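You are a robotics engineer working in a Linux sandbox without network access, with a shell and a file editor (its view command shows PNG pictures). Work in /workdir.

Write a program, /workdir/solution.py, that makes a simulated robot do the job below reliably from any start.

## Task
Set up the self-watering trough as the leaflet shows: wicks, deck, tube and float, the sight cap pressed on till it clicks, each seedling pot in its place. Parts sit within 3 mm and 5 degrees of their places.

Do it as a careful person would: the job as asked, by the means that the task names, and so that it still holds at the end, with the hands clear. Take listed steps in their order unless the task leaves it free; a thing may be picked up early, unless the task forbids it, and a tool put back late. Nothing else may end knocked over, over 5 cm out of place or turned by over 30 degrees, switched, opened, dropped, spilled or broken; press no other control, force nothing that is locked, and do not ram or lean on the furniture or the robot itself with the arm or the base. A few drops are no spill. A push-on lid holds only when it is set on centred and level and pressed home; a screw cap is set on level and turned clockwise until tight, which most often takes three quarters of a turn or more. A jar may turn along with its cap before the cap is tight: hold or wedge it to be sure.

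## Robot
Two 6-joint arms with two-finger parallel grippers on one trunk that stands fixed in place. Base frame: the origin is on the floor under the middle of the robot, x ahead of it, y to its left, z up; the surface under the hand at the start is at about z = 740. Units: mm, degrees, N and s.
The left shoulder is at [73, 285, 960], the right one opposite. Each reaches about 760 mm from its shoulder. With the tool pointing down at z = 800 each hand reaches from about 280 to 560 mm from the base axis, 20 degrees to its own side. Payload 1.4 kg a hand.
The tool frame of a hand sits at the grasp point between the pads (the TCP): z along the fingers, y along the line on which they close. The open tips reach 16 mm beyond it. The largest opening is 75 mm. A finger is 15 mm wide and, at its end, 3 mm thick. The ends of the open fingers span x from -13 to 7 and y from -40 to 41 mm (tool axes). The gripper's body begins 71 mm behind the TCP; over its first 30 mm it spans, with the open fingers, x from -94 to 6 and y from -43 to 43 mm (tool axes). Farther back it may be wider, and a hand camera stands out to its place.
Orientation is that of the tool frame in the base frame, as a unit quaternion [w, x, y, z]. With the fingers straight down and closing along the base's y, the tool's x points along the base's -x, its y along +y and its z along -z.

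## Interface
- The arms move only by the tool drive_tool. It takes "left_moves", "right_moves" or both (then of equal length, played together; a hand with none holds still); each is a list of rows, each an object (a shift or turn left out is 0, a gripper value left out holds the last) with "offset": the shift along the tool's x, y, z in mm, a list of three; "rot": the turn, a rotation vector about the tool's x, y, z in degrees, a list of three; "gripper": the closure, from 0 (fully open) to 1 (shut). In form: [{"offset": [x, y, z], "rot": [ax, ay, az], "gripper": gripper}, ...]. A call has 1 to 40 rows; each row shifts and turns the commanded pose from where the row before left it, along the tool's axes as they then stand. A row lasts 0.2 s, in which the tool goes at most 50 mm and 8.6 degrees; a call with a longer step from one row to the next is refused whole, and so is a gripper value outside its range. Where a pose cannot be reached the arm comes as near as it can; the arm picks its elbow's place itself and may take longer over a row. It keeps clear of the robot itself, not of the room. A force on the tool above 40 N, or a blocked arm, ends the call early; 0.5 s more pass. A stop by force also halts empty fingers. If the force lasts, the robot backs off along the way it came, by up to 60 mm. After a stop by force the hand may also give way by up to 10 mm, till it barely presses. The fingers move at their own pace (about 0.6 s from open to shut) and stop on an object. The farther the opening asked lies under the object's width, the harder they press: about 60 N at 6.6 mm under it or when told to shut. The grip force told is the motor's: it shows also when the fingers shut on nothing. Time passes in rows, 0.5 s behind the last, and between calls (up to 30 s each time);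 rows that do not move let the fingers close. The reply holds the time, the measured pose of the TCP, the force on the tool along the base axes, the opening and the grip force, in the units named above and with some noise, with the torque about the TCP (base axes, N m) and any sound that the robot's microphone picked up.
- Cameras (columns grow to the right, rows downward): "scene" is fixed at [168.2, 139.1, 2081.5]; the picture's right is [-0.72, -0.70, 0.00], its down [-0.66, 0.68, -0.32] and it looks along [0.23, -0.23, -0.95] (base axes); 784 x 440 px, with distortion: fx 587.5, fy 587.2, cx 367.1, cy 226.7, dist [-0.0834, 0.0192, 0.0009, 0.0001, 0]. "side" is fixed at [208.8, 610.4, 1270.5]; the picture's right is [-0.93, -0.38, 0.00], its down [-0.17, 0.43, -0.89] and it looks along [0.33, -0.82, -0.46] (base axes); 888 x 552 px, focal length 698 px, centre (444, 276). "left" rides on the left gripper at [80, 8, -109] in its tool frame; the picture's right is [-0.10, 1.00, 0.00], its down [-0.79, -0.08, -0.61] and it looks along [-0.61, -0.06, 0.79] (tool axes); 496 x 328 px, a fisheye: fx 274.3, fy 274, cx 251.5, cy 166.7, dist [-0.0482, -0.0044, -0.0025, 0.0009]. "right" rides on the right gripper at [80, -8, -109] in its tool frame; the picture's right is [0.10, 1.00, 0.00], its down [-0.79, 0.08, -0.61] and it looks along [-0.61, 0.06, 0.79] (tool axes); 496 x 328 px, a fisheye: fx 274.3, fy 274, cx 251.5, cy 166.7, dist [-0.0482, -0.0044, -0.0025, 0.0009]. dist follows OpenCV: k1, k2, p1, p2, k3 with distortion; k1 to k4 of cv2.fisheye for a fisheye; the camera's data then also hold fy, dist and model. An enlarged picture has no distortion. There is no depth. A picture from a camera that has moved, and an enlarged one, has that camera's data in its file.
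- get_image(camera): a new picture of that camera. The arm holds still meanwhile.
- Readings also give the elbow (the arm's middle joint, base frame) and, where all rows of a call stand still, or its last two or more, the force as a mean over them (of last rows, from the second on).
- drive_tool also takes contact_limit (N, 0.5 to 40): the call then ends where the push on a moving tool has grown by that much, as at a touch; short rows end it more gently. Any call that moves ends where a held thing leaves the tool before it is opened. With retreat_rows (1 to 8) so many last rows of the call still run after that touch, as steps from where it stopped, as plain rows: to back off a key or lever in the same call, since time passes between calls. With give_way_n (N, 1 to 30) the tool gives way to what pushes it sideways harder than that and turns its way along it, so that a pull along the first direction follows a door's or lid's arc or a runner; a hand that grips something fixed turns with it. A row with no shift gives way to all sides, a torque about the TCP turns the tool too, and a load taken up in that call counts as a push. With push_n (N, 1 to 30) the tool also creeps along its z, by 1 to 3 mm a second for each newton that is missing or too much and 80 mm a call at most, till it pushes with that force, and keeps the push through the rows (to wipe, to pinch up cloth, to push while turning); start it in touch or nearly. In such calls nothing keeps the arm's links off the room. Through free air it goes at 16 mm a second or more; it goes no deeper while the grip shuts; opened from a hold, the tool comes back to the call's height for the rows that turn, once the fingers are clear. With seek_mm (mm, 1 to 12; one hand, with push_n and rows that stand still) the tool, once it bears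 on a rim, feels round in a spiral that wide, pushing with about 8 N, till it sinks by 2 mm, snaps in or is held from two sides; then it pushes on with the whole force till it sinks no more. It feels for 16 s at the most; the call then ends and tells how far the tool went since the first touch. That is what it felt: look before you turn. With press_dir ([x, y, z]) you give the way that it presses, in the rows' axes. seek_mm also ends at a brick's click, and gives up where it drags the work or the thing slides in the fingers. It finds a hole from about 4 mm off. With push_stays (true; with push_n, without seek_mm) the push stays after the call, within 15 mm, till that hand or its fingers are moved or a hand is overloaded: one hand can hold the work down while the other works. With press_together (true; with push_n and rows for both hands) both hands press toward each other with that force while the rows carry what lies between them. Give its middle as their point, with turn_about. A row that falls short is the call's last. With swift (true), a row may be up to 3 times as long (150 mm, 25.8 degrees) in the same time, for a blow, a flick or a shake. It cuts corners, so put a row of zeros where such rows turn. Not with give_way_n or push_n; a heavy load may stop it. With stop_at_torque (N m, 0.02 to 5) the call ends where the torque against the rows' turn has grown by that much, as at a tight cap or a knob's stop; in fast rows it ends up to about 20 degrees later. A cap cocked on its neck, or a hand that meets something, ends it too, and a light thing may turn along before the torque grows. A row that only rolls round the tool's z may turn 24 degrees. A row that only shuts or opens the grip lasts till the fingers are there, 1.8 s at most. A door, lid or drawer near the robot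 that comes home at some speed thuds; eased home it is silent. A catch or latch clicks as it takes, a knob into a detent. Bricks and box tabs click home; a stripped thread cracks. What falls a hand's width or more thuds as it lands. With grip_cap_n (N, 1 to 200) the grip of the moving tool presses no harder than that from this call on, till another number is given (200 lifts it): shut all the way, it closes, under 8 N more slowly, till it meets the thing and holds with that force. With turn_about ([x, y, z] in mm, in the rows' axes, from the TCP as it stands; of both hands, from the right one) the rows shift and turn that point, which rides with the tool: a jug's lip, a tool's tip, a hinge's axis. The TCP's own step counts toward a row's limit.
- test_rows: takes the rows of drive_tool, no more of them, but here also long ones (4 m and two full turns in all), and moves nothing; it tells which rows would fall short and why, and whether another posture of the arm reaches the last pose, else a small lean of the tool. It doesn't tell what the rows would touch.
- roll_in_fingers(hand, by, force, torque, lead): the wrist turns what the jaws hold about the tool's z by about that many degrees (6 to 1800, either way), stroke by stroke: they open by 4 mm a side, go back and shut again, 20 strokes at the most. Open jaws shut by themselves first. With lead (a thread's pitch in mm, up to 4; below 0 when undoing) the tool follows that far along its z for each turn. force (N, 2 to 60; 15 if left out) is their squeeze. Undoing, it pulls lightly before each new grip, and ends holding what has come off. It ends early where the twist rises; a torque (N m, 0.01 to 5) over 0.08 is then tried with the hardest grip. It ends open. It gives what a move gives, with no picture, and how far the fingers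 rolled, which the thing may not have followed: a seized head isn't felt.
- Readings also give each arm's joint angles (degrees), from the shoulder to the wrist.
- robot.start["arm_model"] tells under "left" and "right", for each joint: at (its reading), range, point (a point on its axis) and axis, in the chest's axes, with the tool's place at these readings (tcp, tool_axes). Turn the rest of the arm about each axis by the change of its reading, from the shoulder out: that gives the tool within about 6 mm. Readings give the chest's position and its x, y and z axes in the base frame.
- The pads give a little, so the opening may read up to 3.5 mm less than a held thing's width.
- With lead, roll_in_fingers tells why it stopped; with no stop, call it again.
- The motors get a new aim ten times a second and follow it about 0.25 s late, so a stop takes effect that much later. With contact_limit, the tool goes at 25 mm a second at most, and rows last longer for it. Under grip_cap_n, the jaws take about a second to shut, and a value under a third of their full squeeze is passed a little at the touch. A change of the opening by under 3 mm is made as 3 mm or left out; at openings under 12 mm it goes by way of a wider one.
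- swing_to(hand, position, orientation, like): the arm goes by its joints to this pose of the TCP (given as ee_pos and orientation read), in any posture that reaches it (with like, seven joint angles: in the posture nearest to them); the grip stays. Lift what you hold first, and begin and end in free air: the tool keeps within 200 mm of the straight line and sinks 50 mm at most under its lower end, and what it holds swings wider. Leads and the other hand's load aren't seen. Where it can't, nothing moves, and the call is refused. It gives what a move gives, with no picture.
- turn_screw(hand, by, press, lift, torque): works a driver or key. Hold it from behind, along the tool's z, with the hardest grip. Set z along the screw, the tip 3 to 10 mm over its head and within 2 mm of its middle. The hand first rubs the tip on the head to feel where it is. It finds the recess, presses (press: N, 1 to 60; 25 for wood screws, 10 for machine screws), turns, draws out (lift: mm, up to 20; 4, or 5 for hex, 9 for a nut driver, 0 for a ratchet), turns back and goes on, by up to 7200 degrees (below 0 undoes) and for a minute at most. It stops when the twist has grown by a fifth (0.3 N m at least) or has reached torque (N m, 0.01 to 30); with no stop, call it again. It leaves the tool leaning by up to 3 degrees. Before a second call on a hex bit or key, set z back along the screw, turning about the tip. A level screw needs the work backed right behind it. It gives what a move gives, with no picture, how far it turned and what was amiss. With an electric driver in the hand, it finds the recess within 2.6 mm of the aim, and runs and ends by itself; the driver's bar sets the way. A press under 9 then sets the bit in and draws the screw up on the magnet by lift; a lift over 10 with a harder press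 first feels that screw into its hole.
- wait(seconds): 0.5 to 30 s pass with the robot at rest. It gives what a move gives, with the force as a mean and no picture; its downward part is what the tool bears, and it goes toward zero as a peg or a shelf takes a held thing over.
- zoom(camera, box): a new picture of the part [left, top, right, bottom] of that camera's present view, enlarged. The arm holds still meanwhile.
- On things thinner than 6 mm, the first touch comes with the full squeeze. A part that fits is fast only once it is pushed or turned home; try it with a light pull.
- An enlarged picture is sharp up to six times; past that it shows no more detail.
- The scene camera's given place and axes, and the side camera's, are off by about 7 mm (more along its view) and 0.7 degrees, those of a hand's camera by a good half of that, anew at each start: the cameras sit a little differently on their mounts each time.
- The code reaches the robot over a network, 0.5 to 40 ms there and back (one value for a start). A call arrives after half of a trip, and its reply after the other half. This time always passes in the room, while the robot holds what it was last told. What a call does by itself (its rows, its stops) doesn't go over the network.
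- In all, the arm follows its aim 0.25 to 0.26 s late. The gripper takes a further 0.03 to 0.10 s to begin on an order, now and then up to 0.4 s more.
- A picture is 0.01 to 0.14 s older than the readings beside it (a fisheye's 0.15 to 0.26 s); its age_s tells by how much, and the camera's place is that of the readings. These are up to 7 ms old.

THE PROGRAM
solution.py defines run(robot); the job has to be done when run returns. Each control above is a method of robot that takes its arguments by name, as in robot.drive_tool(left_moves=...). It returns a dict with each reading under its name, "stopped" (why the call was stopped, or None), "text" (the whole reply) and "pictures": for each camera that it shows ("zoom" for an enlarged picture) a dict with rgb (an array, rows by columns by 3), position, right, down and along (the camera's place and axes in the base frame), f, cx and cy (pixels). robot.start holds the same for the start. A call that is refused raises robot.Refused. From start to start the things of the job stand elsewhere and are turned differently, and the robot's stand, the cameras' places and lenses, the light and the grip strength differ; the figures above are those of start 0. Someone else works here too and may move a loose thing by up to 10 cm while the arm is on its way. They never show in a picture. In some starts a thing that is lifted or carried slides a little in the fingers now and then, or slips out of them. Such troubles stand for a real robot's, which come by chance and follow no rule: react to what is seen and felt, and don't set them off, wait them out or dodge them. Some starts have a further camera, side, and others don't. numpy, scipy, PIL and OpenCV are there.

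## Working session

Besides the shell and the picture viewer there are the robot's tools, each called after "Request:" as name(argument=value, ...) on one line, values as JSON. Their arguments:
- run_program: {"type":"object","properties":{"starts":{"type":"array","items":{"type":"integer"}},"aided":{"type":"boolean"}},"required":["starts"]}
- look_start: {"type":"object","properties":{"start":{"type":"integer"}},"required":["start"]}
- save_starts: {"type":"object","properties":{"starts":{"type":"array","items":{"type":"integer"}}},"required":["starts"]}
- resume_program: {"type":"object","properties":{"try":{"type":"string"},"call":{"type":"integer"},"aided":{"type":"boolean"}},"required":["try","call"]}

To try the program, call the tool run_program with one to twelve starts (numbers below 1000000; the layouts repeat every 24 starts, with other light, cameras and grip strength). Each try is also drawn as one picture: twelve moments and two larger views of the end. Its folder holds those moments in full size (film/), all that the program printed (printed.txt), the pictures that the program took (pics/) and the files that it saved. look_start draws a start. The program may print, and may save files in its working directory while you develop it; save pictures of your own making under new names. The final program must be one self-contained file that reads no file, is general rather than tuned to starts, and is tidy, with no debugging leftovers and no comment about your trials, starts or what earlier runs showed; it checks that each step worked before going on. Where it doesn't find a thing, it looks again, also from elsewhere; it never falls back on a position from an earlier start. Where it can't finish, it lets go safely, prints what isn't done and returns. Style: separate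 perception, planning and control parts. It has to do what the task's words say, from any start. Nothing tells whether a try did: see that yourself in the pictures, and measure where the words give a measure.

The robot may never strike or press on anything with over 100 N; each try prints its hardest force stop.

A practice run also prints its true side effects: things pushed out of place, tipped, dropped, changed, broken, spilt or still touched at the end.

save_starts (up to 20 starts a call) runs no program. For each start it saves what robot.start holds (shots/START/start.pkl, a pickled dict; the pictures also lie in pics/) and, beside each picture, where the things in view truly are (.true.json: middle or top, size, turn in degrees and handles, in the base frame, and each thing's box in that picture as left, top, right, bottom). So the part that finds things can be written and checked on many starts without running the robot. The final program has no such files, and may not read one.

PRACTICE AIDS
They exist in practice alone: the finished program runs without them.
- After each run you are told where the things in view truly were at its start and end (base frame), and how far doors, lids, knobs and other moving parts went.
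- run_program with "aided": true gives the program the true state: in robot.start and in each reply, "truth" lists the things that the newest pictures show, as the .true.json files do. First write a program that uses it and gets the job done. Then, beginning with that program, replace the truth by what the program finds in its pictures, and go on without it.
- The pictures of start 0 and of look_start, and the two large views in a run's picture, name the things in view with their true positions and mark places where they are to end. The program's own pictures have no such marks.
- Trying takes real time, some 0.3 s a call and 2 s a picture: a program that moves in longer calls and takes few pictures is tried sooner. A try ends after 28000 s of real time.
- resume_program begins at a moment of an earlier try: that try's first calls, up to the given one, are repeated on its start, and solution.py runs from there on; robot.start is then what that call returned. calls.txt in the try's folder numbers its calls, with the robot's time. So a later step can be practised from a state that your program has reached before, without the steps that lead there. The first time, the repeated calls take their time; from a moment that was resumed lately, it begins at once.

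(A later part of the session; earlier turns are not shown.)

```bash
cd /workdir/dev; cat > e_tmp.py <<'E'
from ed import *
sub('e_survey.py','''        if on_leaflet and self.leaflet.state != "lost":
            return False
''','''        if on_leaflet and self.leaflet.state != "lost":
            return False
        ends = apply(inv(self.trough.pose) @ pose, [0 * UP, thing.kind.height * UP])
        if thing is self.cap and TROUGH.shape.hides(ends[:1], ends[1], 0)[0]:      # it would pass through a wall
            return False
''')
sub('c_edges.py','''    def blurred(self, covariance):''','''    @property
    def support(self):
        """The score, weighted by how much of the shape is in sight."""
        return self.score * np.sqrt(self.count)

    def blurred(self, covariance):''')
sub('c_edges.py','''fits[0].score > fits[1].score else''','''fits[0].support > fits[1].support else''')
sub('c_edges.py','''    comparable = kept and changed and changed.count > 0.6 * kept.count
    return bool(comparable and changed.found > 0.6 and changed.score > kept.score + 0.03)
''','''    return bool(kept and changed and changed.found > 0.6 and changed.support > 1.06 * kept.support)
''')
E
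cat ed.py; python3 e_tmp.py; sed -n 1,60p ../src/b_parts.py | grep -n "def trough_shape" -A22; cat t56.py
```

```text
def sub(p,a,b):
    p='/workdir/src/'+p.replace('src/',''); s=open(p).read(); assert s.count(a)==1,(p,a,s.count(a)); open(p,'w').write(s.replace(a,b))
def between(p,a,b,new):
    p='/workdir/src/'+p.replace('src/',''); s=open(p).read(); i=s.index(a); j=s.index(b,i) if b else len(s); open(p,'w').write(s[:i]+new+s[j:])
23:def trough_shape():
24-    s = Shape().bound((0, 0, 31), 145)
25-    s.solid(box((-134, 134), (-39, 39), (1, LEDGE - 0.5)), box((-127.1, 127.1), (-32.1, 32.1), (FLOOR - 0.1, 80)))
26-    flare = [(i * x, j * y, z) for i in (1, -1) for j in (1, -1) for x, y, z in ((128, 33, 40), (134.9, 39.9, 72))]
27-    s.solid(box((-134, 134), (-39, 39), (LEDGE - 0.5, RIM - 0.7)), hull(flare))
28-    s.rectangle(133.8, 38.8, RIM - 0.8, (-1, -1), ANY, facing=(-1, 0))
29-    s.rectangle(132.3, 37.3, RIM - 0.3, (1, 0), ANY, facing=(1, -0.25))
30-    s.rectangle(127.05, 32.1, LEDGE - 0.4, (1, 0), LIGHT, 9, facing=(-1, 0))
31-    s.rectangle(129.95, 35.1, LEDGE + 0.1, (-1, 0), LIGHT, 9, facing=(-1, 0))
32-    s.rectangle(126.6, 31.85, FLOOR, (-1, 0), LIGHT, 9, facing=(-1, 0))
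33-    for i, j in itertools.product((1, -1), repeat=2):
34-        for away in ((-i, 0, 0), (0, -j, 0)):
35-            s.line((134.2 * i, 39.1 * j, 6), (134.2 * i, 39.1 * j, 58), (-i, -j, 0), ANY, facing=away)
36-    for x, inner in [(x, 8.95) for x in WICK_SEATS] + [(TUBE_SEAT, 13.85)]:
37-        s.solid(drum(inner + 2.3, FLOOR, inner + 2.3, SOCKET_TOP, x), drum(inner + 0.2, 0, inner + 0.2, 30, x))
38-        s.circle(inner, SOCKET_TOP, (1, 0), LIGHT, x, 16, facing=(-1, 0.1))
39-        s.circle(inner + 2.45, SOCKET_TOP, (-1, 0), LIGHT, x, 16, facing=(1, 0))
40-    return s
41-
42-
43-def deck_shape():
44-    holes = [(x, 21.25) for x in WICK_SEATS] + [(TUBE_SEAT, 12.85)]
45-    s = Shape().bound((0, 0, 10), 136)
from vm import *
new=trough_shape(); new.rectangle(134.2,39.1,2.4,(0,1),LIGHT,9,facing=(1,-0.8))
def both(run,m):
    v=getview(run,m['call']); cov=1.5*m['cov']+0.05*level_variances(m['cam']@m['T'],(2.5,2.5,.1),(.1,.1,1))
    return v,[fit_shape(v,s,m['T'],cov,scr(m)) for s in (TROUGH.shape,new)]
run='047_start36331'; P=[]
for m in meas(run):
    if m['kind']=='trough' and 105<=m['call']<=175:
        v,fs=both(run,m); p=[apply(v.told@f.pose,(-40,0,18)) for f in fs]; P.append(np.r_[p[0],p[1],fs[0].found,fs[1].found])
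P=np.array(P); print(len(P),'sd old',P[:,:3].std(0),'new',P[:,3:6].std(0),'found',P[:,6:].mean(0)); print((P[:,3:6]-P[:,3:6].mean(0)).T.round(1))
D=[]
for d in sorted(glob.glob('/workdir/runs/04[45]_*')):
    run=os.path.basename(d)
    for m in [m for m in meas(run) if m['kind']=='trough' and m['fit'] is not None][1:16:2]:
        v,fs=both(run,m)
        if all(fs) and fs[1].count>fs[0].count+3:
            D.append(np.r_[apply(inv(fs[0].pose)@fs[1].pose,(0,0,18))-(0,0,18),fs[0].found,fs[1].found]*(1,np.sign(inv(m['T'])[1,3]),1,1,1))
D=np.array(D); print(len(D),'mean',D.mean(0),'sd',D.std(0),'max',np.abs(D).max(0))
```

```bash
cd /workdir/dev; cat > e_tmp.py <<'E'
from ed import *
sub('e_survey.py','''        ends = apply(inv(self.trough.pose) @ pose, [0 * UP, thing.kind.height * UP])
        if thing is self.cap and TROUGH.shape.hides(ends[:1], ends[1], 0)[0]:      # it would pass through a wall
            return False
''','')
sub('e_survey.py','''rated.append((fit.score + fit.found * kind.round - 0.15 * far ** 2, fit))''','''rated.append((fit.score + (fit.found + 0.5 * fit.seen) * kind.round - 0.15 * far ** 2, fit))''')
E
python3 e_tmp.py; grep -l "fits_better_flipped" t*.py; cat $(grep -l "fits_better_flipped" t*.py | tail -1)
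```

```text
t54.py
from vm import *
n=0;bad=[];fix=0;tot=0
for d in sorted(glob.glob('/workdir/runs/04[0-57]_*')):
    run=os.path.basename(d); M=[m for m in meas(run) if m['kind']=='sight cap' and m['fit'] is not None]
    M=[m for m in M if m['gap']>38 and abs((m['cam']@m['fit'])[2,2])<0.3 and (m['cam']@m['fit'])[2,3]<770]
    for m in M[:4]:
        v=getview(run,m['call']); W=m['cam']@m['fit']; cov=1.5*m['cov']+level_variances(W,(2.5,2.5,0.1),(1,1,4)); sc=scr(m)
        f=fit_shape(v,CAP.shape,m['fit'],variances(.5,.5),sc)
        if not f: continue
        flips=[inv(W)@o for o in CAP.lookalikes(W)]
        r=[fits_better_flipped(v,CAP.shape,m['T'],F,cov,sc) for F in flips]; n+=1
        if any(r): print(run,m['call'],r,round(f.found,2),round(f.score,2),flush=True)
        elif f.found>0.75:
            F=flips[1]; tot+=1; fix+=fits_better_flipped(v,CAP.shape,m['T']@F,F,cov,sc)
print(n,'checked; a collar flip undone in',fix,'of',tot)
```

```bash
cd /workdir/dev; sed -i 's/04\[0-57\]_/04[0-579]_/' t54.py; cat > t58.py <<'E'
from vm import *
for kind in (DECK,TROUGH):
  n=0;fix=0;tot=0
  for d in sorted(glob.glob('/workdir/runs/04[2-57]_*')):
    run=os.path.basename(d); M=[m for m in meas(run) if m['kind']==kind.name and m['fit'] is not None and m['gap']>60]
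    for m in M[:2 if kind is DECK else 1]:
        v=getview(run,m['call']); W=m['cam']@m['fit']; cov=1.5*m['cov']+level_variances(W,(2.5,2.5,0.1),(.1,.1,1)); sc=scr(m)
        F=inv(W)@kind.lookalikes(W)[0]; A=adjoint(inv(F))
        r=fits_better_flipped(v,kind.shape,m['T'],F,cov,sc); n+=1
        if r: print(run,m['call'],'flipped',flush=True)
        else:
            ok=fits_better_flipped(v,kind.shape,m['T']@F,F,A@cov@A.T,sc); tot+=1; fix+=ok
  print(kind.name,n,'checked; a flip undone in',fix,'of',tot,flush=True)
E
(OMP_NUM_THREADS=1 python3 t54.py > /tmp/t54.txt 2>&1 &) ; OMP_NUM_THREADS=1 timeout 560 python3 t58.py; cat /tmp/t54.txt
```

```text
044_start10760 250 flipped
deck 50 checked; a flip undone in 47 of 49
trough 30 checked; a flip undone in 19 of 30
```

```bash
cd /workdir/dev; grep -n "c250 " ../runs/044_start10760/out.txt | cut -c1-170; sed -i 's/^for kind in (DECK,TROUGH):/def old(view, shape, T, flip, covariance, screens):\n    fits = [fit_shape(view, shape, T @ F, adjoint(inv(F)) @ covariance @ adjoint(inv(F)).T, screens) for F in (np.eye(4), flip)]\n    if not all(fits): return False\n    T = fits[0].pose if fits[0].score > fits[1].score else fits[1].pose @ flip\n    kept, changed = (fit_shape(view, shape, pose, variances(1, 0.5), screens) for pose in (T, T @ flip))\n    return bool(kept and changed and changed.found > 0.6 and changed.score > kept.score + 0.03)\nfits_better_flipped=old\nfor kind in (DECK,TROUGH):/' t58.py; OMP_NUM_THREADS=1 timeout 560 python3 t58.py; cat /tmp/t54.txt
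```

```text
320:  m115 c250 yellow pot/loose True n154 found 0.86 score 0.59 sur 2 d [ 1.27 -2.67 -0.68] lean 0.1 at [ 521. -274.  740.]
321:  m116 c250 pink pot/loose True n87 found 0.78 score 0.53 sur 1 d [ 1.46 -0.64  0.26] lean 0.2 at [ 503. -376.  740.]
322:  m117 c250 deck/seated True n32 found 0.91 score 0.70 sur 1 d [0.03 1.01 0.71] lean 0.0 at [658. -67. 790.]
323:  m- c250 parts block/loose None
324:take [c250 693s] yellow pot right az 0 tilt 50 at [ 513. -274.  789.] w 50 play 7.0
deck 50 checked; a flip undone in 47 of 50
trough 30 checked; a flip undone in 20 of 30
```

```bash
cd /workdir/dev; cat /tmp/t54.txt; cat > t59.py <<'E'
from vm import *
def nums(run,call,kind,k):
    m=[m for m in meas(run) if m['kind']==kind.name and m['call']==call][0]
    v=getview(run,m['call']); W=m['cam']@m['fit']; cov=1.5*m['cov']+level_variances(W,(2.5,2.5,0.1),(1,1,4) if kind.round else (.1,.1,1)); sc=scr(m)
    flip=inv(W)@kind.lookalikes(W)[k]; T=m['T']
    fits = [fit_shape(v, kind.shape, T @ F, adjoint(inv(F)) @ cov @ adjoint(inv(F)).T, sc) for F in (np.eye(4), flip)]
    T = fits[0].pose if fits[0].support > fits[1].support else fits[1].pose @ flip
    fits+= [fit_shape(v, kind.shape, pose, variances(1, 0.5), sc) for pose in (T, T @ flip)]
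    print(run,call,[(f.count,round(f.found,2),round(f.score,2)) if f else None for f in fits])
nums('044_start10760',250,DECK,0)
for c in (19,27,151,206,231,250): nums('049_start472359',c,CAP,1)
E
python3 t59.py
```

```text
044_start10760 250 [(32, 0.91, np.float64(0.7)), (48, 0.77, np.float64(0.62)), (32, 0.91, np.float64(0.7)), (47, 0.77, np.float64(0.62))]
049_start472359 19 [(91, 0.35, np.float64(0.23)), (74, 0.43, np.float64(0.3)), (90, 0.27, np.float64(0.19)), (74, 0.47, np.float64(0.33))]
049_start472359 27 [(95, 0.36, np.float64(0.23)), (80, 0.5, np.float64(0.31)), (94, 0.29, np.float64(0.19)), (80, 0.49, np.float64(0.33))]
049_start472359 151 [(109, 0.47, np.float64(0.29)), (139, 0.88, np.float64(0.57)), (109, 0.42, np.float64(0.24)), (139, 0.88, np.float64(0.59))]
049_start472359 206 [(43, 0.72, np.float64(0.54)), (132, 0.81, np.float64(0.52)), (68, 0.68, np.float64(0.48)), (132, 0.81, np.float64(0.53))]
049_start472359 231 [(65, 0.71, np.float64(0.52)), (131, 0.79, np.float64(0.54)), (65, 0.74, np.float64(0.51)), (131, 0.79, np.float64(0.55))]
049_start472359 250 [(37, 0.76, np.float64(0.53)), (128, 0.8, np.float64(0.54)), (64, 0.64, np.float64(0.47)), (128, 0.8, np.float64(0.54))]
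```

```bash
cd /workdir/dev; cat > e_tmp.py <<'E'
from ed import *
sub('c_edges.py','''    return bool(kept and changed and changed.found > 0.6 and changed.support > 1.06 * kept.support)
''','''    plausible = kept and changed and changed.found > 0.6 and changed.score > kept.score - 0.03
    return bool(plausible and changed.support > 1.06 * kept.support)
''')
E
python3 e_tmp.py; sleep 100; cat /tmp/t54.txt; pgrep -f t54.py
```

```text
047_start472359 20 [False, True] 0.4 0.29
047_start472359 144 [False, True] 0.45 0.3
047_start472359 151 [False, True] 0.5 0.33
047_start472359 200 [False, True] 0.7 0.48
049_start472359 151 [False, True] 0.47 0.3
049_start472359 206 [False, True] 0.72 0.54
162 checked; a collar flip undone in 134 of 135
```

```bash
cd /workdir; python3 dev/build.py dev/log.py; cd dev; nohup bash svall.sh $(ls ../runs | grep "^04[2-8]_") > /tmp/svall.txt 2>&1 &
sleep 1; echo started
```

```text
started
```

Request:
run_program(starts=[472359,869034,411907,842273,741100,324792])

```text
start 472359: the program ran to its end; ended at 513 s after 345 calls; force stops 0; side effects: none; picture: runs/050_start472359/film.png
truly, at the start (base frame, mm): watering trough middle [574.0, -131.0, 771.0], turned -95.0 degrees; clay wick middle [489.0, -196.0, 758.0], turned -80.0 degrees; clay wick middle [350.0, -158.0, 758.0], turned -115.0 degrees; clay wick middle [492.0, -10.0, 758.0], turned -89.0 degrees; pot deck middle [482.0, 161.0, 754.0], turned 156.0 degrees; level tube middle [448.0, -330.0, 775.0], turned -167.0 degrees; level float middle [408.0, -113.0, 789.0], turned -90.0 degrees; pink seedling pot middle [362.0, -277.0, 787.0], turned 146.0 degrees; yellow seedling pot middle [480.0, -66.0, 787.0], turned 87.0 degrees; blue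 seedling pot middle [462.0, -449.0, 787.0], turned -115.0 degrees; sight cap middle [561.0, -322.0, 755.0], turned -67.0 degrees; parts block middle [408.0, -70.0, 748.0], turned -90.0 degrees; filter screen middle [488.0, -515.0, 757.0], turned -90.0 degrees; valve wheel middle [398.0, -565.0, 753.0], turned -90.0 degrees; filter bowl middle [583.0, -530.0, 767.0], turned -90.0 degrees
truly, at the end (base frame, mm): watering trough middle [574.0, -131.0, 771.0], turned -95.0 degrees; clay wick middle [577.0, -91.0, 766.0], turned -70.0 degrees; clay wick middle [570.0, -172.0, 766.0], turned -135.0 degrees; clay wick middle [582.0, -33.0, 766.0], turned -48.0 degrees; pot deck middle [573.0, -131.0, 804.0], turned -95.0 degrees; level tube middle [565.0, -229.0, 783.0], turned -158.0 degrees; level float middle [566.0, -230.0, 792.0], turned -110.0 degrees; pink seedling pot middle [580.0, -34.0, 812.0], turned 155.0 degrees; yellow seedling pot middle [576.0, -92.0, 812.0], turned 108.0 degrees; blue seedling pot middle [570.0, -172.0, 812.0], turned -35.0 degrees; sight cap middle [565.0, -229.0, 835.0], turned -169.0 degrees; valve wheel middle [398.0, -565.0, 753.0], turned -90.0 degrees; pressure gauge middle [408.0, -650.0, 755.0], turned -65.0 degrees; plant carton right bottom flap middle [386.0, 635.0, 744.0], turned to -0.0 degrees (shut 90.0, open 0.0); plant carton back bottom flap middle [382.0, 670.0, 751.0], turned to 0.0 degrees (shut 90.0, open 0.0)
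truly, parts that move: plant carton back bottom flap turns from 90 (shut) to 0 (open) degrees: 0 at the start, 0 to 0 on the way, 0 at the end; plant carton right bottom flap turns from 90 (shut) to 0 (open) degrees: -0 at the start, -0 to -0 on the way, -0 at the end
The trough is set up.

start 869034: the program ran to its end; ended at 461 s after 319 calls; force stops 0; side effects: none; picture: runs/050_start869034/film.png
truly, at the start (base frame, mm): watering trough middle [615.0, -338.0, 771.0], turned -91.0 degrees; clay wick middle [456.0, -266.0, 758.0], turned 141.0 degrees; clay wick middle [621.0, -116.0, 758.0], turned -123.0 degrees; clay wick middle [323.0, -169.0, 758.0], turned -3.0 degrees; pot deck middle [525.0, 66.0, 754.0], turned 43.0 degrees; level tube middle [474.0, -96.0, 775.0], turned -38.0 degrees; level float middle [399.0, -273.0, 789.0], turned -85.0 degrees; pink seedling pot middle [411.0, -439.0, 787.0], turned 30.0 degrees; yellow seedling pot middle [499.0, -508.0, 787.0], turned -170.0 degrees; blue seedling pot middle [581.0, -606.0, 787.0], turned 113.0 degrees; sight cap middle [371.0, -546.0, 755.0], turned -59.0 degrees; parts block middle [395.0, -230.0, 748.0], turned -85.0 degrees; valve wheel middle [398.0, -715.0, 753.0], turned -90.0 degrees; address label middle [513.0, 290.0, 815.0], turned -90.0 degrees; filter screen middle [488.0, -665.0, 757.0], turned -90.0 degrees; pressure gauge middle [408.0, -800.0, 755.0], turned -65.0 degrees
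truly, at the end (base frame, mm): watering trough middle [615.0, -338.0, 771.0], turned -91.0 degrees; clay wick middle [617.0, -240.0, 766.0], turned -130.0 degrees; clay wick middle [615.0, -377.0, 766.0], turned -145.0 degrees; clay wick middle [616.0, -297.0, 766.0], turned -42.0 degrees; pot deck middle [615.0, -338.0, 804.0], turned -91.0 degrees; level tube middle [615.0, -435.0, 783.0], turned -63.0 degrees; level float middle [614.0, -436.0, 792.0], turned -103.0 degrees; pink seedling pot middle [617.0, -240.0, 812.0], turned 10.0 degrees; yellow seedling pot middle [617.0, -298.0, 812.0], turned 151.0 degrees; blue seedling pot middle [615.0, -379.0, 812.0], turned 83.0 degrees; sight cap middle [615.0, -435.0, 835.0], turned 175.0 degrees; plant carton back bottom flap middle [382.0, 520.0, 751.0], turned to 0.0 degrees (shut 90.0, open 0.0); plant carton right bottom flap middle [386.0, 485.0, 744.0], turned to -0.0 degrees (shut 90.0, open 0.0); plant carton front bottom flap middle [382.0, 670.0, 742.0], turned to 0.0 degrees (shut 90.0, open 0.0); plant carton left bottom flap middle [386.0, 705.0, 748.0], turned to 0.0 degrees (shut 90.0, open 0.0); valve wheel middle [398.0, -715.0, 753.0], turned -90.0 degrees
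truly, parts that move: plant carton back bottom flap turns from 90 (shut) to 0 (open) degrees: 0 at the start, 0 to 0 on the way, 0 at the end; plant carton right bottom flap turns from 90 (shut) to 0 (open) degrees: -0 at the start, -0 to -0 on the way, -0 at the end; plant carton front bottom flap turns from 90 (shut) to 0 (open) degrees: 0 at the start, 0 to 0 on the way, 0 at the end; plant carton left bottom flap turns from 90 (shut) to 0 (open) degrees: 0 at the start, 0 to 0 on the way, 0 at the end; plant carton right wall turns from 90 (shut) to 0 (open) degrees: 2 at the start, 2 to 2 on the way, 2 at the end
The trough is set up.

start 411907: the program ran to its end; ended at 543 s after 362 calls; force stops 0; side effects: none; picture: runs/050_start411907/film.png
truly, at the start (base frame, mm): watering trough middle [675.0, -133.0, 771.0], turned 97.0 degrees; clay wick middle [552.0, -255.0, 758.0], turned 4.0 degrees; clay wick middle [453.0, -256.0, 758.0], turned -146.0 degrees; clay wick middle [586.0, 45.0, 758.0], turned -34.0 degrees; pot deck middle [571.0, 164.0, 754.0], turned 3.0 degrees; level tube middle [518.0, 32.0, 775.0], turned 178.0 degrees; level float middle [444.0, -132.0, 789.0], turned -92.0 degrees; pink seedling pot middle [459.0, -358.0, 787.0], turned 10.0 degrees; yellow seedling pot middle [446.0, -458.0, 787.0], turned -127.0 degrees; blue seedling pot middle [554.0, -322.0, 787.0], turned 167.0 degrees; sight cap middle [374.0, -48.0, 755.0], turned 62.0 degrees; address label middle [563.0, 440.0, 815.0], turned -90.0 degrees; parts block middle [445.0, -89.0, 748.0], turned -92.0 degrees; plant carton right bottom flap middle [436.0, 635.0, 744.0], turned to -0.0 degrees (shut 90.0, open 0.0); label feeder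 middle [589.0, 440.0, 777.0], turned -90.0 degrees; valve wheel middle [448.0, -565.0, 753.0], turned -90.0 degrees
truly, at the end (base frame, mm): watering trough middle [675.0, -133.0, 771.0], turned 97.0 degrees; clay wick middle [680.0, -173.0, 766.0], turned 15.0 degrees; clay wick middle [686.0, -230.0, 766.0], turned -146.0 degrees; clay wick middle [670.0, -94.0, 766.0], turned -28.0 degrees; pot deck middle [674.0, -133.0, 804.0], turned 97.0 degrees; level tube middle [663.0, -35.0, 783.0], turned -180.0 degrees; level float middle [662.0, -35.0, 792.0], turned -88.0 degrees; pink seedling pot middle [687.0, -230.0, 812.0], turned 30.0 degrees; yellow seedling pot middle [680.0, -172.0, 812.0], turned -67.0 degrees; blue seedling pot middle [669.0, -94.0, 812.0], turned 178.0 degrees; sight cap middle [663.0, -35.0, 835.0], turned 155.0 degrees; plant carton right bottom flap middle [436.0, 635.0, 744.0], turned to -0.0 degrees (shut 90.0, open 0.0); plant carton back bottom flap middle [432.0, 670.0, 751.0], turned to 0.0 degrees (shut 90.0, open 0.0)
truly, parts that move: plant carton right bottom flap turns from 90 (shut) to 0 (open) degrees: -0 at the start, -0 to -0 on the way, -0 at the end; plant carton back bottom flap turns from 90 (shut) to 0 (open) degrees: 0 at the start, 0 to 0 on the way, 0 at the end
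Trouble: the blue pot isn't where it was
The trough is set up.

start 842273: the program ran to its end; ended at 570 s after 383 calls; force stops 0; side effects: none; picture: runs/050_start842273/film.png
truly, at the start (base frame, mm): watering trough middle [580.0, -103.0, 771.0], turned -95.0 degrees; clay wick middle [480.0, -30.0, 758.0], turned -87.0 degrees; clay wick middle [492.0, -82.0, 758.0], turned 146.0 degrees; clay wick middle [674.0, -178.0, 758.0], turned -100.0 degrees; pot deck middle [509.0, 217.0, 754.0], turned 76.0 degrees; level tube middle [471.0, -155.0, 775.0], turned 101.0 degrees; level float middle [408.0, -113.0, 789.0], turned -90.0 degrees; pink seedling pot middle [582.0, -387.0, 787.0], turned -135.0 degrees; yellow seedling pot middle [485.0, -313.0, 787.0], turned 10.0 degrees; blue seedling pot middle [374.0, -335.0, 787.0], turned 66.0 degrees; sight cap middle [345.0, 35.0, 755.0], turned -56.0 degrees; parts block middle [408.0, -70.0, 748.0], turned -90.0 degrees
truly, at the end (base frame, mm): watering trough middle [580.0, -103.0, 771.0], turned -95.0 degrees; clay wick middle [577.0, -143.0, 766.0], turned -98.0 degrees; clay wick middle [583.0, -63.0, 766.0], turned 125.0 degrees; clay wick middle [589.0, -5.0, 766.0], turned -145.0 degrees; pot deck middle [580.0, -103.0, 804.0], turned -95.0 degrees; level tube middle [572.0, -201.0, 783.0], turned 91.0 degrees; level float middle [572.0, -201.0, 792.0], turned -107.0 degrees; pink seedling pot middle [589.0, -6.0, 812.0], turned -88.0 degrees; yellow seedling pot middle [582.0, -64.0, 812.0], turned 79.0 degrees; blue seedling pot middle [575.0, -144.0, 812.0], turned 146.0 degrees; sight cap middle [572.0, -201.0, 835.0], turned -155.0 degrees; valve wheel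 middle [398.0, -565.0, 753.0], turned -90.0 degrees; plant carton right bottom flap middle [386.0, 635.0, 744.0], turned to -0.0 degrees (shut 90.0, open 0.0); plant carton back bottom flap middle [382.0, 670.0, 751.0], turned to 0.0 degrees (shut 90.0, open 0.0); pressure gauge middle [408.0, -650.0, 755.0], turned -65.0 degrees
truly, parts that move: plant carton back bottom flap turns from 90 (shut) to 0 (open) degrees: 0 at the start, 0 to 0 on the way, 0 at the end; plant carton right bottom flap turns from 90 (shut) to 0 (open) degrees: -0 at the start, -0 to -0 on the way, -0 at the end
Trouble: the wick isn't where it was
Trouble: the pink pot slipped out of the fingers
The trough is set up.

start 741100: the program ran to its end; ended at 499 s after 325 calls; force stops 0; side effects: none; picture: runs/050_start741100/film.png
truly, at the start (base frame, mm): watering trough middle [538.0, -90.0, 771.0], turned -90.0 degrees; clay wick middle [470.0, -32.0, 758.0], turned 152.0 degrees; clay wick middle [575.0, 74.0, 758.0], turned -13.0 degrees; clay wick middle [344.0, -336.0, 758.0], turned 16.0 degrees; pot deck middle [415.0, 194.0, 754.0], turned 172.0 degrees; level tube middle [624.0, -288.0, 775.0], turned -42.0 degrees; level float middle [358.0, -113.0, 789.0], turned -90.0 degrees; pink seedling pot middle [357.0, -394.0, 787.0], turned -71.0 degrees; yellow seedling pot middle [291.0, -188.0, 787.0], turned -94.0 degrees; blue seedling pot middle [412.0, -233.0, 787.0], turned 100.0 degrees; sight cap middle [439.0, -117.0, 755.0], turned 116.0 degrees; parts block middle [358.0, -70.0, 748.0], turned -90.0 degrees
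truly, at the end (base frame, mm): watering trough middle [538.0, -90.0, 771.0], turned -90.0 degrees; clay wick middle [538.0, -130.0, 766.0], turned 142.0 degrees; clay wick middle [538.0, 8.0, 766.0], turned 73.0 degrees; clay wick middle [538.0, -50.0, 766.0], turned 54.0 degrees; pot deck middle [538.0, -89.0, 804.0], turned -90.0 degrees; level tube middle [539.0, -188.0, 783.0], turned -35.0 degrees; level float middle [538.0, -187.0, 792.0], turned -111.0 degrees; pink seedling pot middle [538.0, 10.0, 812.0], turned -16.0 degrees; yellow seedling pot middle [539.0, -50.0, 812.0], turned -75.0 degrees; blue seedling pot middle [538.0, -128.0, 812.0], turned 160.0 degrees; sight cap middle [539.0, -188.0, 835.0], turned 170.0 degrees; plant carton right bottom flap middle [336.0, 635.0, 744.0], turned to -0.0 degrees (shut 90.0, open 0.0); plant carton back bottom flap middle [332.0, 670.0, 751.0], turned to 0.0 degrees (shut 90.0, open 0.0); valve wheel middle [348.0, -565.0, 753.0], turned -90.0 degrees; pressure gauge middle [358.0, -650.0, 755.0], turned -65.0 degrees; address label middle [463.0, 440.0, 815.0], turned -90.0 degrees
truly, parts that move: plant carton right bottom flap turns from 90 (shut) to 0 (open) degrees: -0 at the start, -0 to -0 on the way, -0 at the end; plant carton back bottom flap turns from 90 (shut) to 0 (open) degrees: 0 at the start, 0 to 0 on the way, 0 at the end; plant carton right wall turns from 90 (shut) to 0 (open) degrees: 2 at the start, 2 to 2 on the way, 2 at the end
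The trough is set up.

start 324792: the program ran to its end; ended at 412 s after 291 calls; force stops 0; side effects: none; picture: runs/050_start324792/film.png
truly, at the start (base frame, mm): watering trough middle [565.0, -209.0, 771.0], turned 99.0 degrees; clay wick middle [480.0, -399.0, 758.0], turned 22.0 degrees; clay wick middle [291.0, -140.0, 758.0], turned -75.0 degrees; clay wick middle [305.0, -390.0, 758.0], turned 104.0 degrees; pot deck middle [433.0, 70.0, 754.0], turned -140.0 degrees; level tube middle [456.0, -248.0, 775.0], turned -76.0 degrees; level float middle [358.0, -213.0, 789.0], turned -90.0 degrees; pink seedling pot middle [286.0, -218.0, 787.0], turned -53.0 degrees; yellow seedling pot middle [540.0, -454.0, 787.0], turned -31.0 degrees; blue seedling pot middle [455.0, -121.0, 787.0], turned -169.0 degrees; sight cap middle [434.0, -324.0, 755.0], turned -20.0 degrees; parts block middle [358.0, -170.0, 748.0], turned -90.0 degrees; filter screen middle [438.0, -615.0, 757.0], turned -90.0 degrees; valve wheel middle [348.0, -665.0, 753.0], turned -90.0 degrees; address label middle [463.0, 340.0, 815.0], turned -90.0 degrees
truly, at the end (base frame, mm): watering trough middle [565.0, -209.0, 771.0], turned 99.0 degrees; clay wick middle [580.0, -306.0, 766.0], turned 33.0 degrees; clay wick middle [559.0, -170.0, 766.0], turned -115.0 degrees; clay wick middle [571.0, -248.0, 766.0], turned 143.0 degrees; pot deck middle [564.0, -210.0, 804.0], turned 99.0 degrees; level tube middle [550.0, -112.0, 783.0], turned -65.0 degrees; level float middle [549.0, -112.0, 792.0], turned -90.0 degrees; pink seedling pot middle [580.0, -307.0, 812.0], turned -152.0 degrees; yellow seedling pot middle [572.0, -249.0, 812.0],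 turned -50.0 degrees; blue seedling pot middle [558.0, -171.0, 812.0], turned -119.0 degrees; sight cap middle [550.0, -112.0, 835.0], turned -148.0 degrees; plant carton back bottom flap middle [332.0, 570.0, 751.0], turned to 0.0 degrees (shut 90.0, open 0.0); valve wheel middle [348.0, -665.0, 753.0], turned -90.0 degrees; plant carton right bottom flap middle [336.0, 535.0, 744.0], turned to -0.0 degrees (shut 90.0, open 0.0); plant carton front bottom flap middle [332.0, 720.0, 742.0], turned to 0.0 degrees (shut 90.0, open 0.0); pressure gauge middle [358.0, -750.0, 755.0], turned -65.0 degrees
truly, parts that move: plant carton back bottom flap turns from 90 (shut) to 0 (open) degrees: 0 at the start, 0 to 0 on the way, 0 at the end; plant carton right bottom flap turns from 90 (shut) to 0 (open) degrees: -0 at the start, -0 to -0 on the way, -0 at the end; plant carton front bottom flap turns from 90 (shut) to 0 (open) degrees: 0 at the start, 0 to 0 on the way, 0 at the end; plant carton left bottom flap turns from 90 (shut) to 0 (open) degrees: 0 at the start, 0 to 0 on the way, 0 at the end
The trough is set up.
```

```bash
cd /workdir; grep -v "off \[[^]]*\] front" /tmp/svall.txt; wc -l /tmp/svall.txt; grep "STOP\|SHORT\|END" runs/050*/out.txt | cut -c1-160
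```

```text
042_start614947 off [-7.  0.  0.]; yellow pot [ 4. -8. -0.] 0 front 14
042_start644363 off [ 0. -9. -0.]; trough [0. 0. 0.] 180 front 24
048_start523781 off [ 7. -5. -0.]; deck LOST front 32
42 /tmp/svall.txt
runs/050_start324792/out.txt:END 291 834 s, cpu 82 MB 498
runs/050_start411907/out.txt:END 362 1004 s, cpu 83 MB 670
runs/050_start472359/out.txt:END 345 982 s, cpu 80 MB 498
runs/050_start741100/out.txt:END 325 908 s, cpu 82 MB 501
runs/050_start842273/out.txt:   STOP 305 stopped in row 4 (right hand): the held thing left the tool; the commanded pose is now the measured one
runs/050_start842273/out.txt:END 383 1039 s, cpu 94 MB 667
runs/050_start869034/out.txt:END 319 919 s, cpu 68 MB 495
```

```bash
cd /workdir; grep -l "didn't click" runs/*/printed.txt; grep -l "tube slipped" runs/*/printed.txt; echo; cat runs/0[3-5]*/printed.txt | grep "Trouble" | sort | uniq -c | sort -rn | head -40; ls -d runs/03[6-9]* runs/04* runs/05* | wc -l; grep -n "def tube_shape" -A14 src/b_parts.py
```

```text
runs/030_start48/printed.txt
runs/030_start49/printed.txt
runs/030_start50/printed.txt
runs/031_start48/printed.txt
runs/031_start49/printed.txt
runs/031_start50/printed.txt
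runs/031_start51/printed.txt
runs/048_start290032/printed.txt

     17 Trouble: the sight cap isn't where it was
      8 Trouble: the wick isn't where it was
      8 Trouble: the fingers didn't close well on the sight cap
      7 Trouble: the trough isn't where it was
      6 Trouble: the deck isn't where it was
      5 Trouble: the blue pot slipped out of the fingers
      4 Trouble: the sight cap may have been moved
      3 Trouble: the sight cap slipped out of the fingers
      3 Trouble: the deck doesn't go in
      2 Trouble: the yellow pot slipped out of the fingers
      2 Trouble: the yellow pot isn't where it was
      2 Trouble: the pink pot may have been moved
      2 Trouble: the pink pot doesn't go in
      2 Trouble: the fingers didn't close well on the wick
      2 Trouble: the blue pot isn't where it was
      2 Trouble: the arm can't bring the wick to its place as it is held
      1 Trouble: the wick doesn't sit right
      1 Trouble: the wick doesn't go in
      1 Trouble: the tube slipped out of the fingers
      1 Trouble: the tube isn't where it was
      1 Trouble: the tube doesn't sit right
      1 Trouble: the tube doesn't go in
      1 Trouble: the trough may have been moved
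      1 Trouble: the sight cap doesn't go in
      1 Trouble: the pink pot slipped out of the fingers
      1 Trouble: the deck slipped out of the fingers
      1 Trouble: the blue pot may have been moved
      1 Trouble: something is under the deck
75
74:def tube_shape():
75-    s = Shape().bound((0, 0, 35), 38).turned([(12, 0), (12, 70)], ANY, drum(9.1, -8, 9.1, 78))
76-    for z, face in ((0, -1), (70, 1)):
77-        s.circle(8.85, z, (1, 0), LIGHT, n=32, facing=(0, face))
78-    s.circle(12, 70, (-1, 0), ANY, n=32, facing=(1, 0))
79-    return s
80-
81-
82-def float_shape():
83-    s = Shape().bound((0, 0, 44), 46).turned([(6.1, 0), (8.05, 3.2), (8.05, 20.2), (2.86, 23.3)], ANY)
84-    s.circle(8.05, 20.2, (-1, 1), LIGHT, n=32, facing=(1, 0))
85-    return s.turned([(2.86, 23.3), (2.86, 62.5), (4.3, 62.5), (6.44, 65.25), (6.44, 85.25), (4.3, 88)], RED)
86-
87-
88-def cap_shape(line):
```

```bash
cd /workdir; for r in 030_start48 030_start49 031_start48 031_start49 031_start50 031_start51; do echo == $r; cat runs/$r/printed.txt | head; done; cat dev/drop.py | head -60
```

```text
== 030_start48
Looking again: the wick isn't seen in the fingers
Looking again: the wick slipped out of the fingers
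Looking again: the deck slipped out of the fingers
Looking again: the tube slipped out of the fingers
Looking again: the float slipped out of the fingers
Looking again: there is no way to bring the float to its place
Looking again: there is no way to bring the float to its place
Looking again: there is no way to bring the float to its place
Looking again: there is no way to bring the float to its place
Looking again: there is no way to bring the float to its place
== 030_start49
Looking again: the wick isn't seen in the fingers
Looking again: the wick slipped out of the fingers
Looking again: the deck slipped out of the fingers
Looking again: the tube slipped out of the fingers
Looking again: there is no way to bring the tube to its place
Looking again: there is no way to bring the tube to its place
Looking again: there is no way to bring the tube to its place
Looking again: there is no way to bring the tube to its place
Looking again: there is no way to bring the tube to its place
Looking again: there is no way to bring the tube to its place
== 031_start48
Looking again: the wick slipped out of the fingers
Looking again: the wick isn't where it was
Looking again: the wick isn't where it was
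Looking again: the wick isn't where it was
Looking again: the tube slipped out of the fingers
Looking again: the float slipped out of the fingers
Looking again: the sight cap slipped out of the fingers
The sight cap is pressed home, but no click was heard.
Looking again: the yellow pot slipped out of the fingers
The trough is set up.
== 031_start49
Looking again: the wick slipped out of the fingers
Looking again: the tube slipped out of the fingers
Looking again: the tube slipped out of the fingers
Not done: tube, float, sight cap, yellow pot, pink pot, blue pot
== 031_start50
Looking again: the wick slipped out of the fingers
Looking again: the tube slipped out of the fingers
Looking again: the tube isn't where it was
Looking again: the tube isn't where it was
Looking again: the tube isn't where it was
Looking again: the tube isn't where it was
Looking again: there is no way to bring the tube to its place
Looking again: the float slipped out of the fingers
Looking again: the sight cap slipped out of the fingers
The sight cap is pressed home, but no click was heard.
== 031_start51
Looking again: the wick slipped out of the fingers
Looking again: the deck slipped out of the fingers
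Looking again: the tube slipped out of the fingers
Looking again: the fingers didn't close well on the tube
Looking again: the tube isn't where it was
Looking again: the tube isn't where it was
Looking again: the tube isn't where it was
Looking again: the tube isn't where it was
Looking again: the tube isn't where it was
Looking again: the tube isn't where it was
_DROP=dict(todo=None,armed=None)
def _arm(cls):
    f=cls.carry
    def g(self,hand,sites):
        if _DROP['todo'] is None:
            _DROP['rng']=np.random.default_rng(int(abs(self.bench.trough.pose[0,3])*1000)+SEED); _DROP['todo']=set(DROPS)
        name=hand.held.kind.name
        if name in _DROP['todo']: _DROP['todo'].discard(name); _DROP['armed']=name
        return f(self,hand,sites)
    cls.carry=g
_arm(Handler)
_send0=Hand.send
def _send1(self,aims,gap=None,**k):
    if not (_DROP['armed'] and self.held and len(aims)>6): return _send0(self,aims,gap,**k)
    i=int(_DROP['rng'].uniform(*WHEN)*(len(aims)-3))+1
    P('!! DROP',_DROP['armed'],'row',i,'of',len(aims),'call',_S['calls']+1); _DROP['armed']=None
    _send0(self,aims[:i]); P('!!   from',self.held.pose[:3,3])
    _send0(self,aims[i:i+3],min(self.gap+12,FULL_GAP)); _send0(self,[self.aim],0)
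    return False
Hand.send=_send1
SEED=0; WHEN=(0,0.5); DROPS=['wick','tube','float','sight cap','yellow pot']
```

```bash
cd /workdir/dev; awk '{print $1,$2,$4}' ../runs/048_start290032/calls.txt | grep zoom | awk '$2>170 && $2<330' | tr '\n' ';'; python3 sheet.py 048_start290032 195 290 > /dev/null
```

```text
107 173.6 zoom;117 193.2 zoom;119 195.1 zoom;123 198.6 zoom;127 204.9 zoom;128 205.0 zoom;132 207.9 zoom;138 216.4 zoom;140 220.5 zoom;142 223.1 zoom;146 226.2 zoom;152 235.5 zoom;153 235.6 zoom;154 235.6 zoom;155 235.6 zoom;157 241.7 zoom;159 243.9 zoom;161 245.1 zoom;165 251.9 zoom;166 252.1 zoom;170 255.5 zoom;172 256.6 zoom;176 262.9 zoom;180 266.1 zoom;185 272.1 zoom;187 275.5 zoom;189 277.7 zoom;193 280.8 zoom;198 288.5 zoom;199 288.6 zoom;203 291.5 zoom;209 301.7 zoom;211 309.0 zoom;213 311.7 zoom;218 315.9 zoom;222 325.8 zoom;223 325.9 zoom;225 327.0 zoom;228 329.1 zoom;
```

View /workdir/v/a.png

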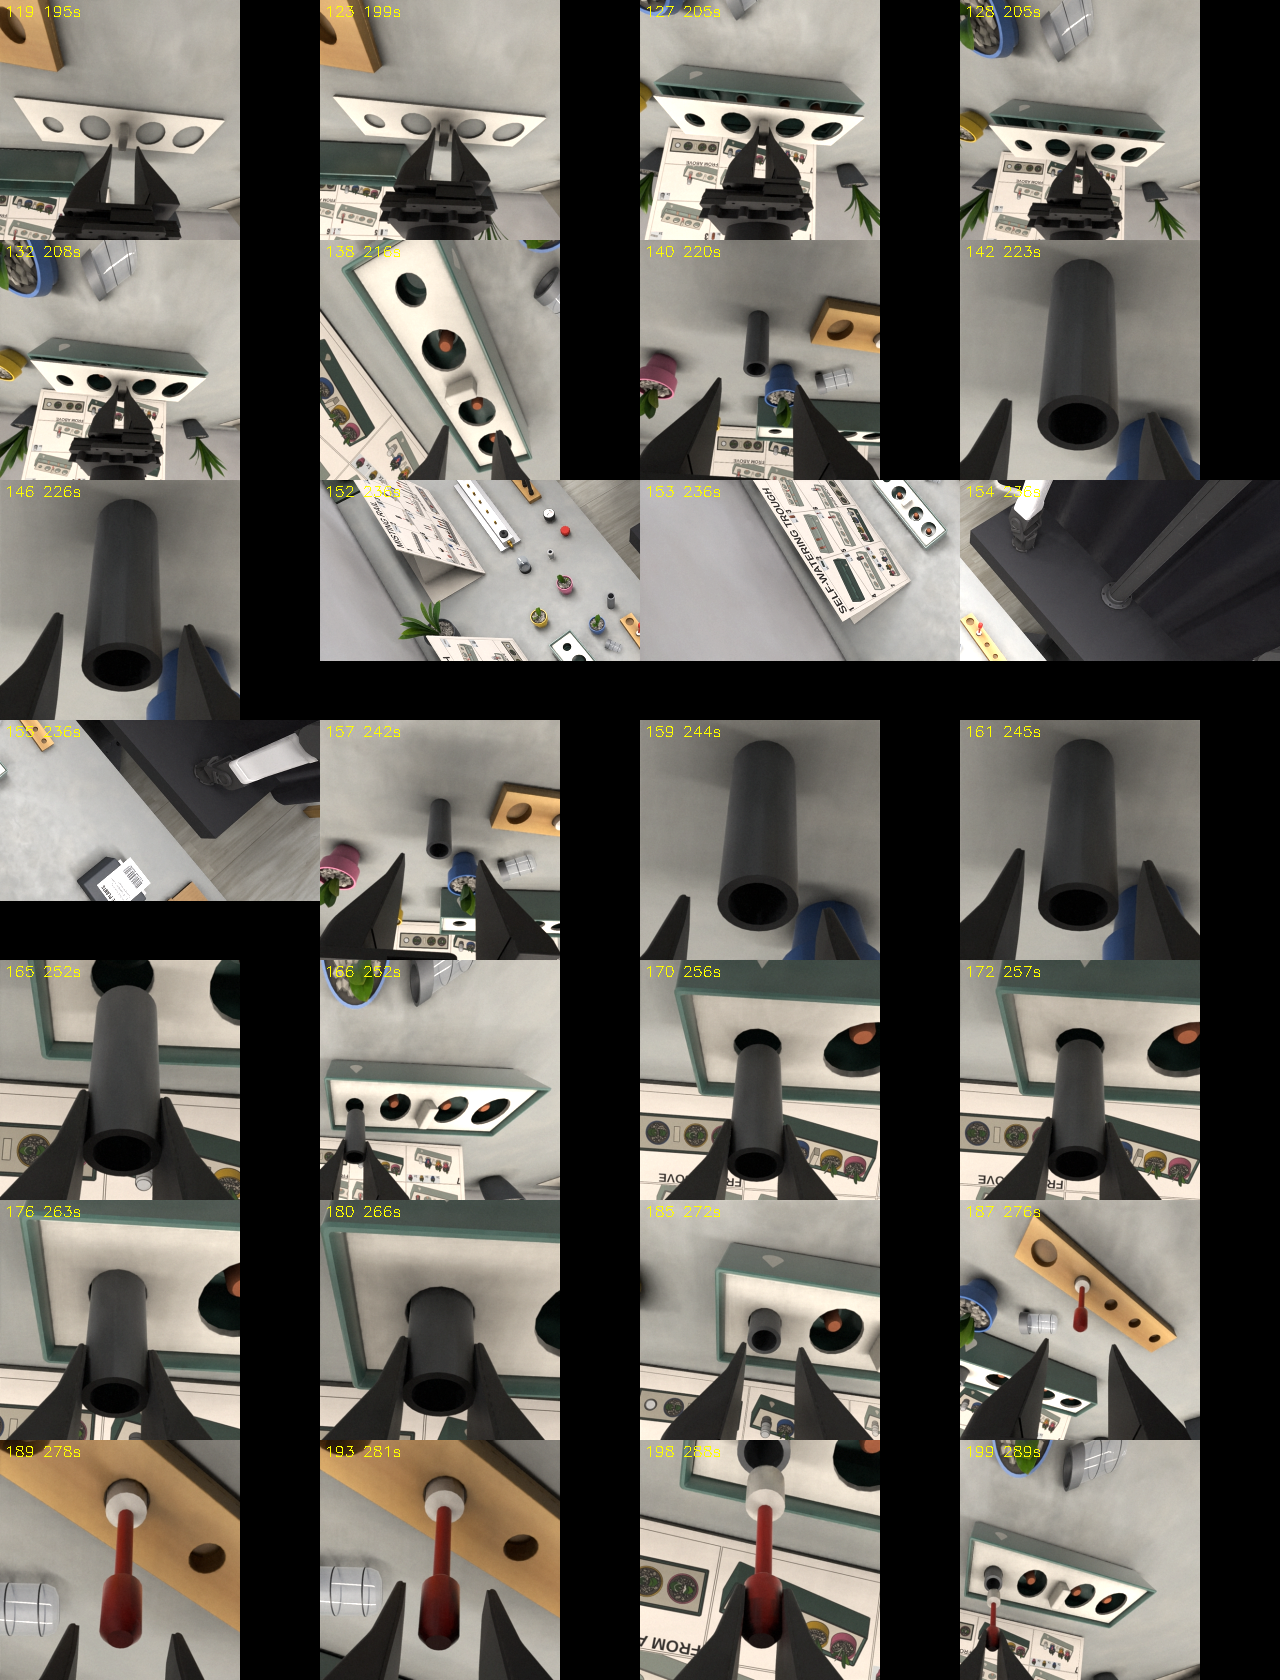

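```bash
cd /workdir; python3 dev/build.py && python3 dev/lint.py; sed -n 1,45p solution.py; grep -n -i "start [0-9]\|trial\|debug\|todo\|open(\|truth\|pickle\|import " solution.py; cp -r src cache/src_051; cp solution.py cache/solution_051.py; md5sum solution.py
```

```text
2549 lines; longest 120 triple blanks 0
"""Sets up the self-watering trough: wicks, deck, tube, float, sight cap and seedling pots.

Units are mm, N and s; angles are in degrees where they are named, in radians inside twists.
The file has five parts: geometry and part models, perception, planning, control, and the job.
"""
import copy
import functools
import itertools
import re

import cv2
import numpy as np
from scipy import ndimage
from scipy.spatial import ConvexHull
from scipy.spatial.transform import Rotation

# ======================================================================================
# Geometry
# ======================================================================================

UP = np.array([0.0, 0.0, 1.0])
DEG = np.pi / 180


def unit(v):
    v = np.asarray(v, float)
    return v / np.maximum(np.linalg.norm(v, axis=-1, keepdims=True), 1e-12)


def rot(v):
    """Rotation matrix of a rotation vector (radians)."""
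    return cv2.Rodrigues(np.asarray(v, float))[0]


def about(axis, angle):
    """Rotation matrices about the x (0), y (1) or z (2) axis for an array of angles."""
    angle = np.asarray(angle, float) * DEG
    i, j = (axis + 1) % 3, (axis + 2) % 3
    R = np.zeros(angle.shape + (3, 3))
    R[..., axis, axis] = 1
    R[..., i, i] = R[..., j, j] = np.cos(angle)
    R[..., j, i], R[..., i, j] = np.sin(angle), -np.sin(angle)
    return R


6:import copy
7:import functools
8:import itertools
9:import re
11:import cv2
12:import numpy as np
13:from scipy import ndimage
14:from scipy.spatial import ConvexHull
15:from scipy.spatial.transform import Rotation
2040:    def open(self, gap):
2198:            hand.open(gap)
2237:        hand.open(min(hand.gap + 2 * site.play + 1, FULL_GAP))
2437:                hand.open(gap)
14ccff6d6a8c55ef17f04d6566117c7c  solution.py
```

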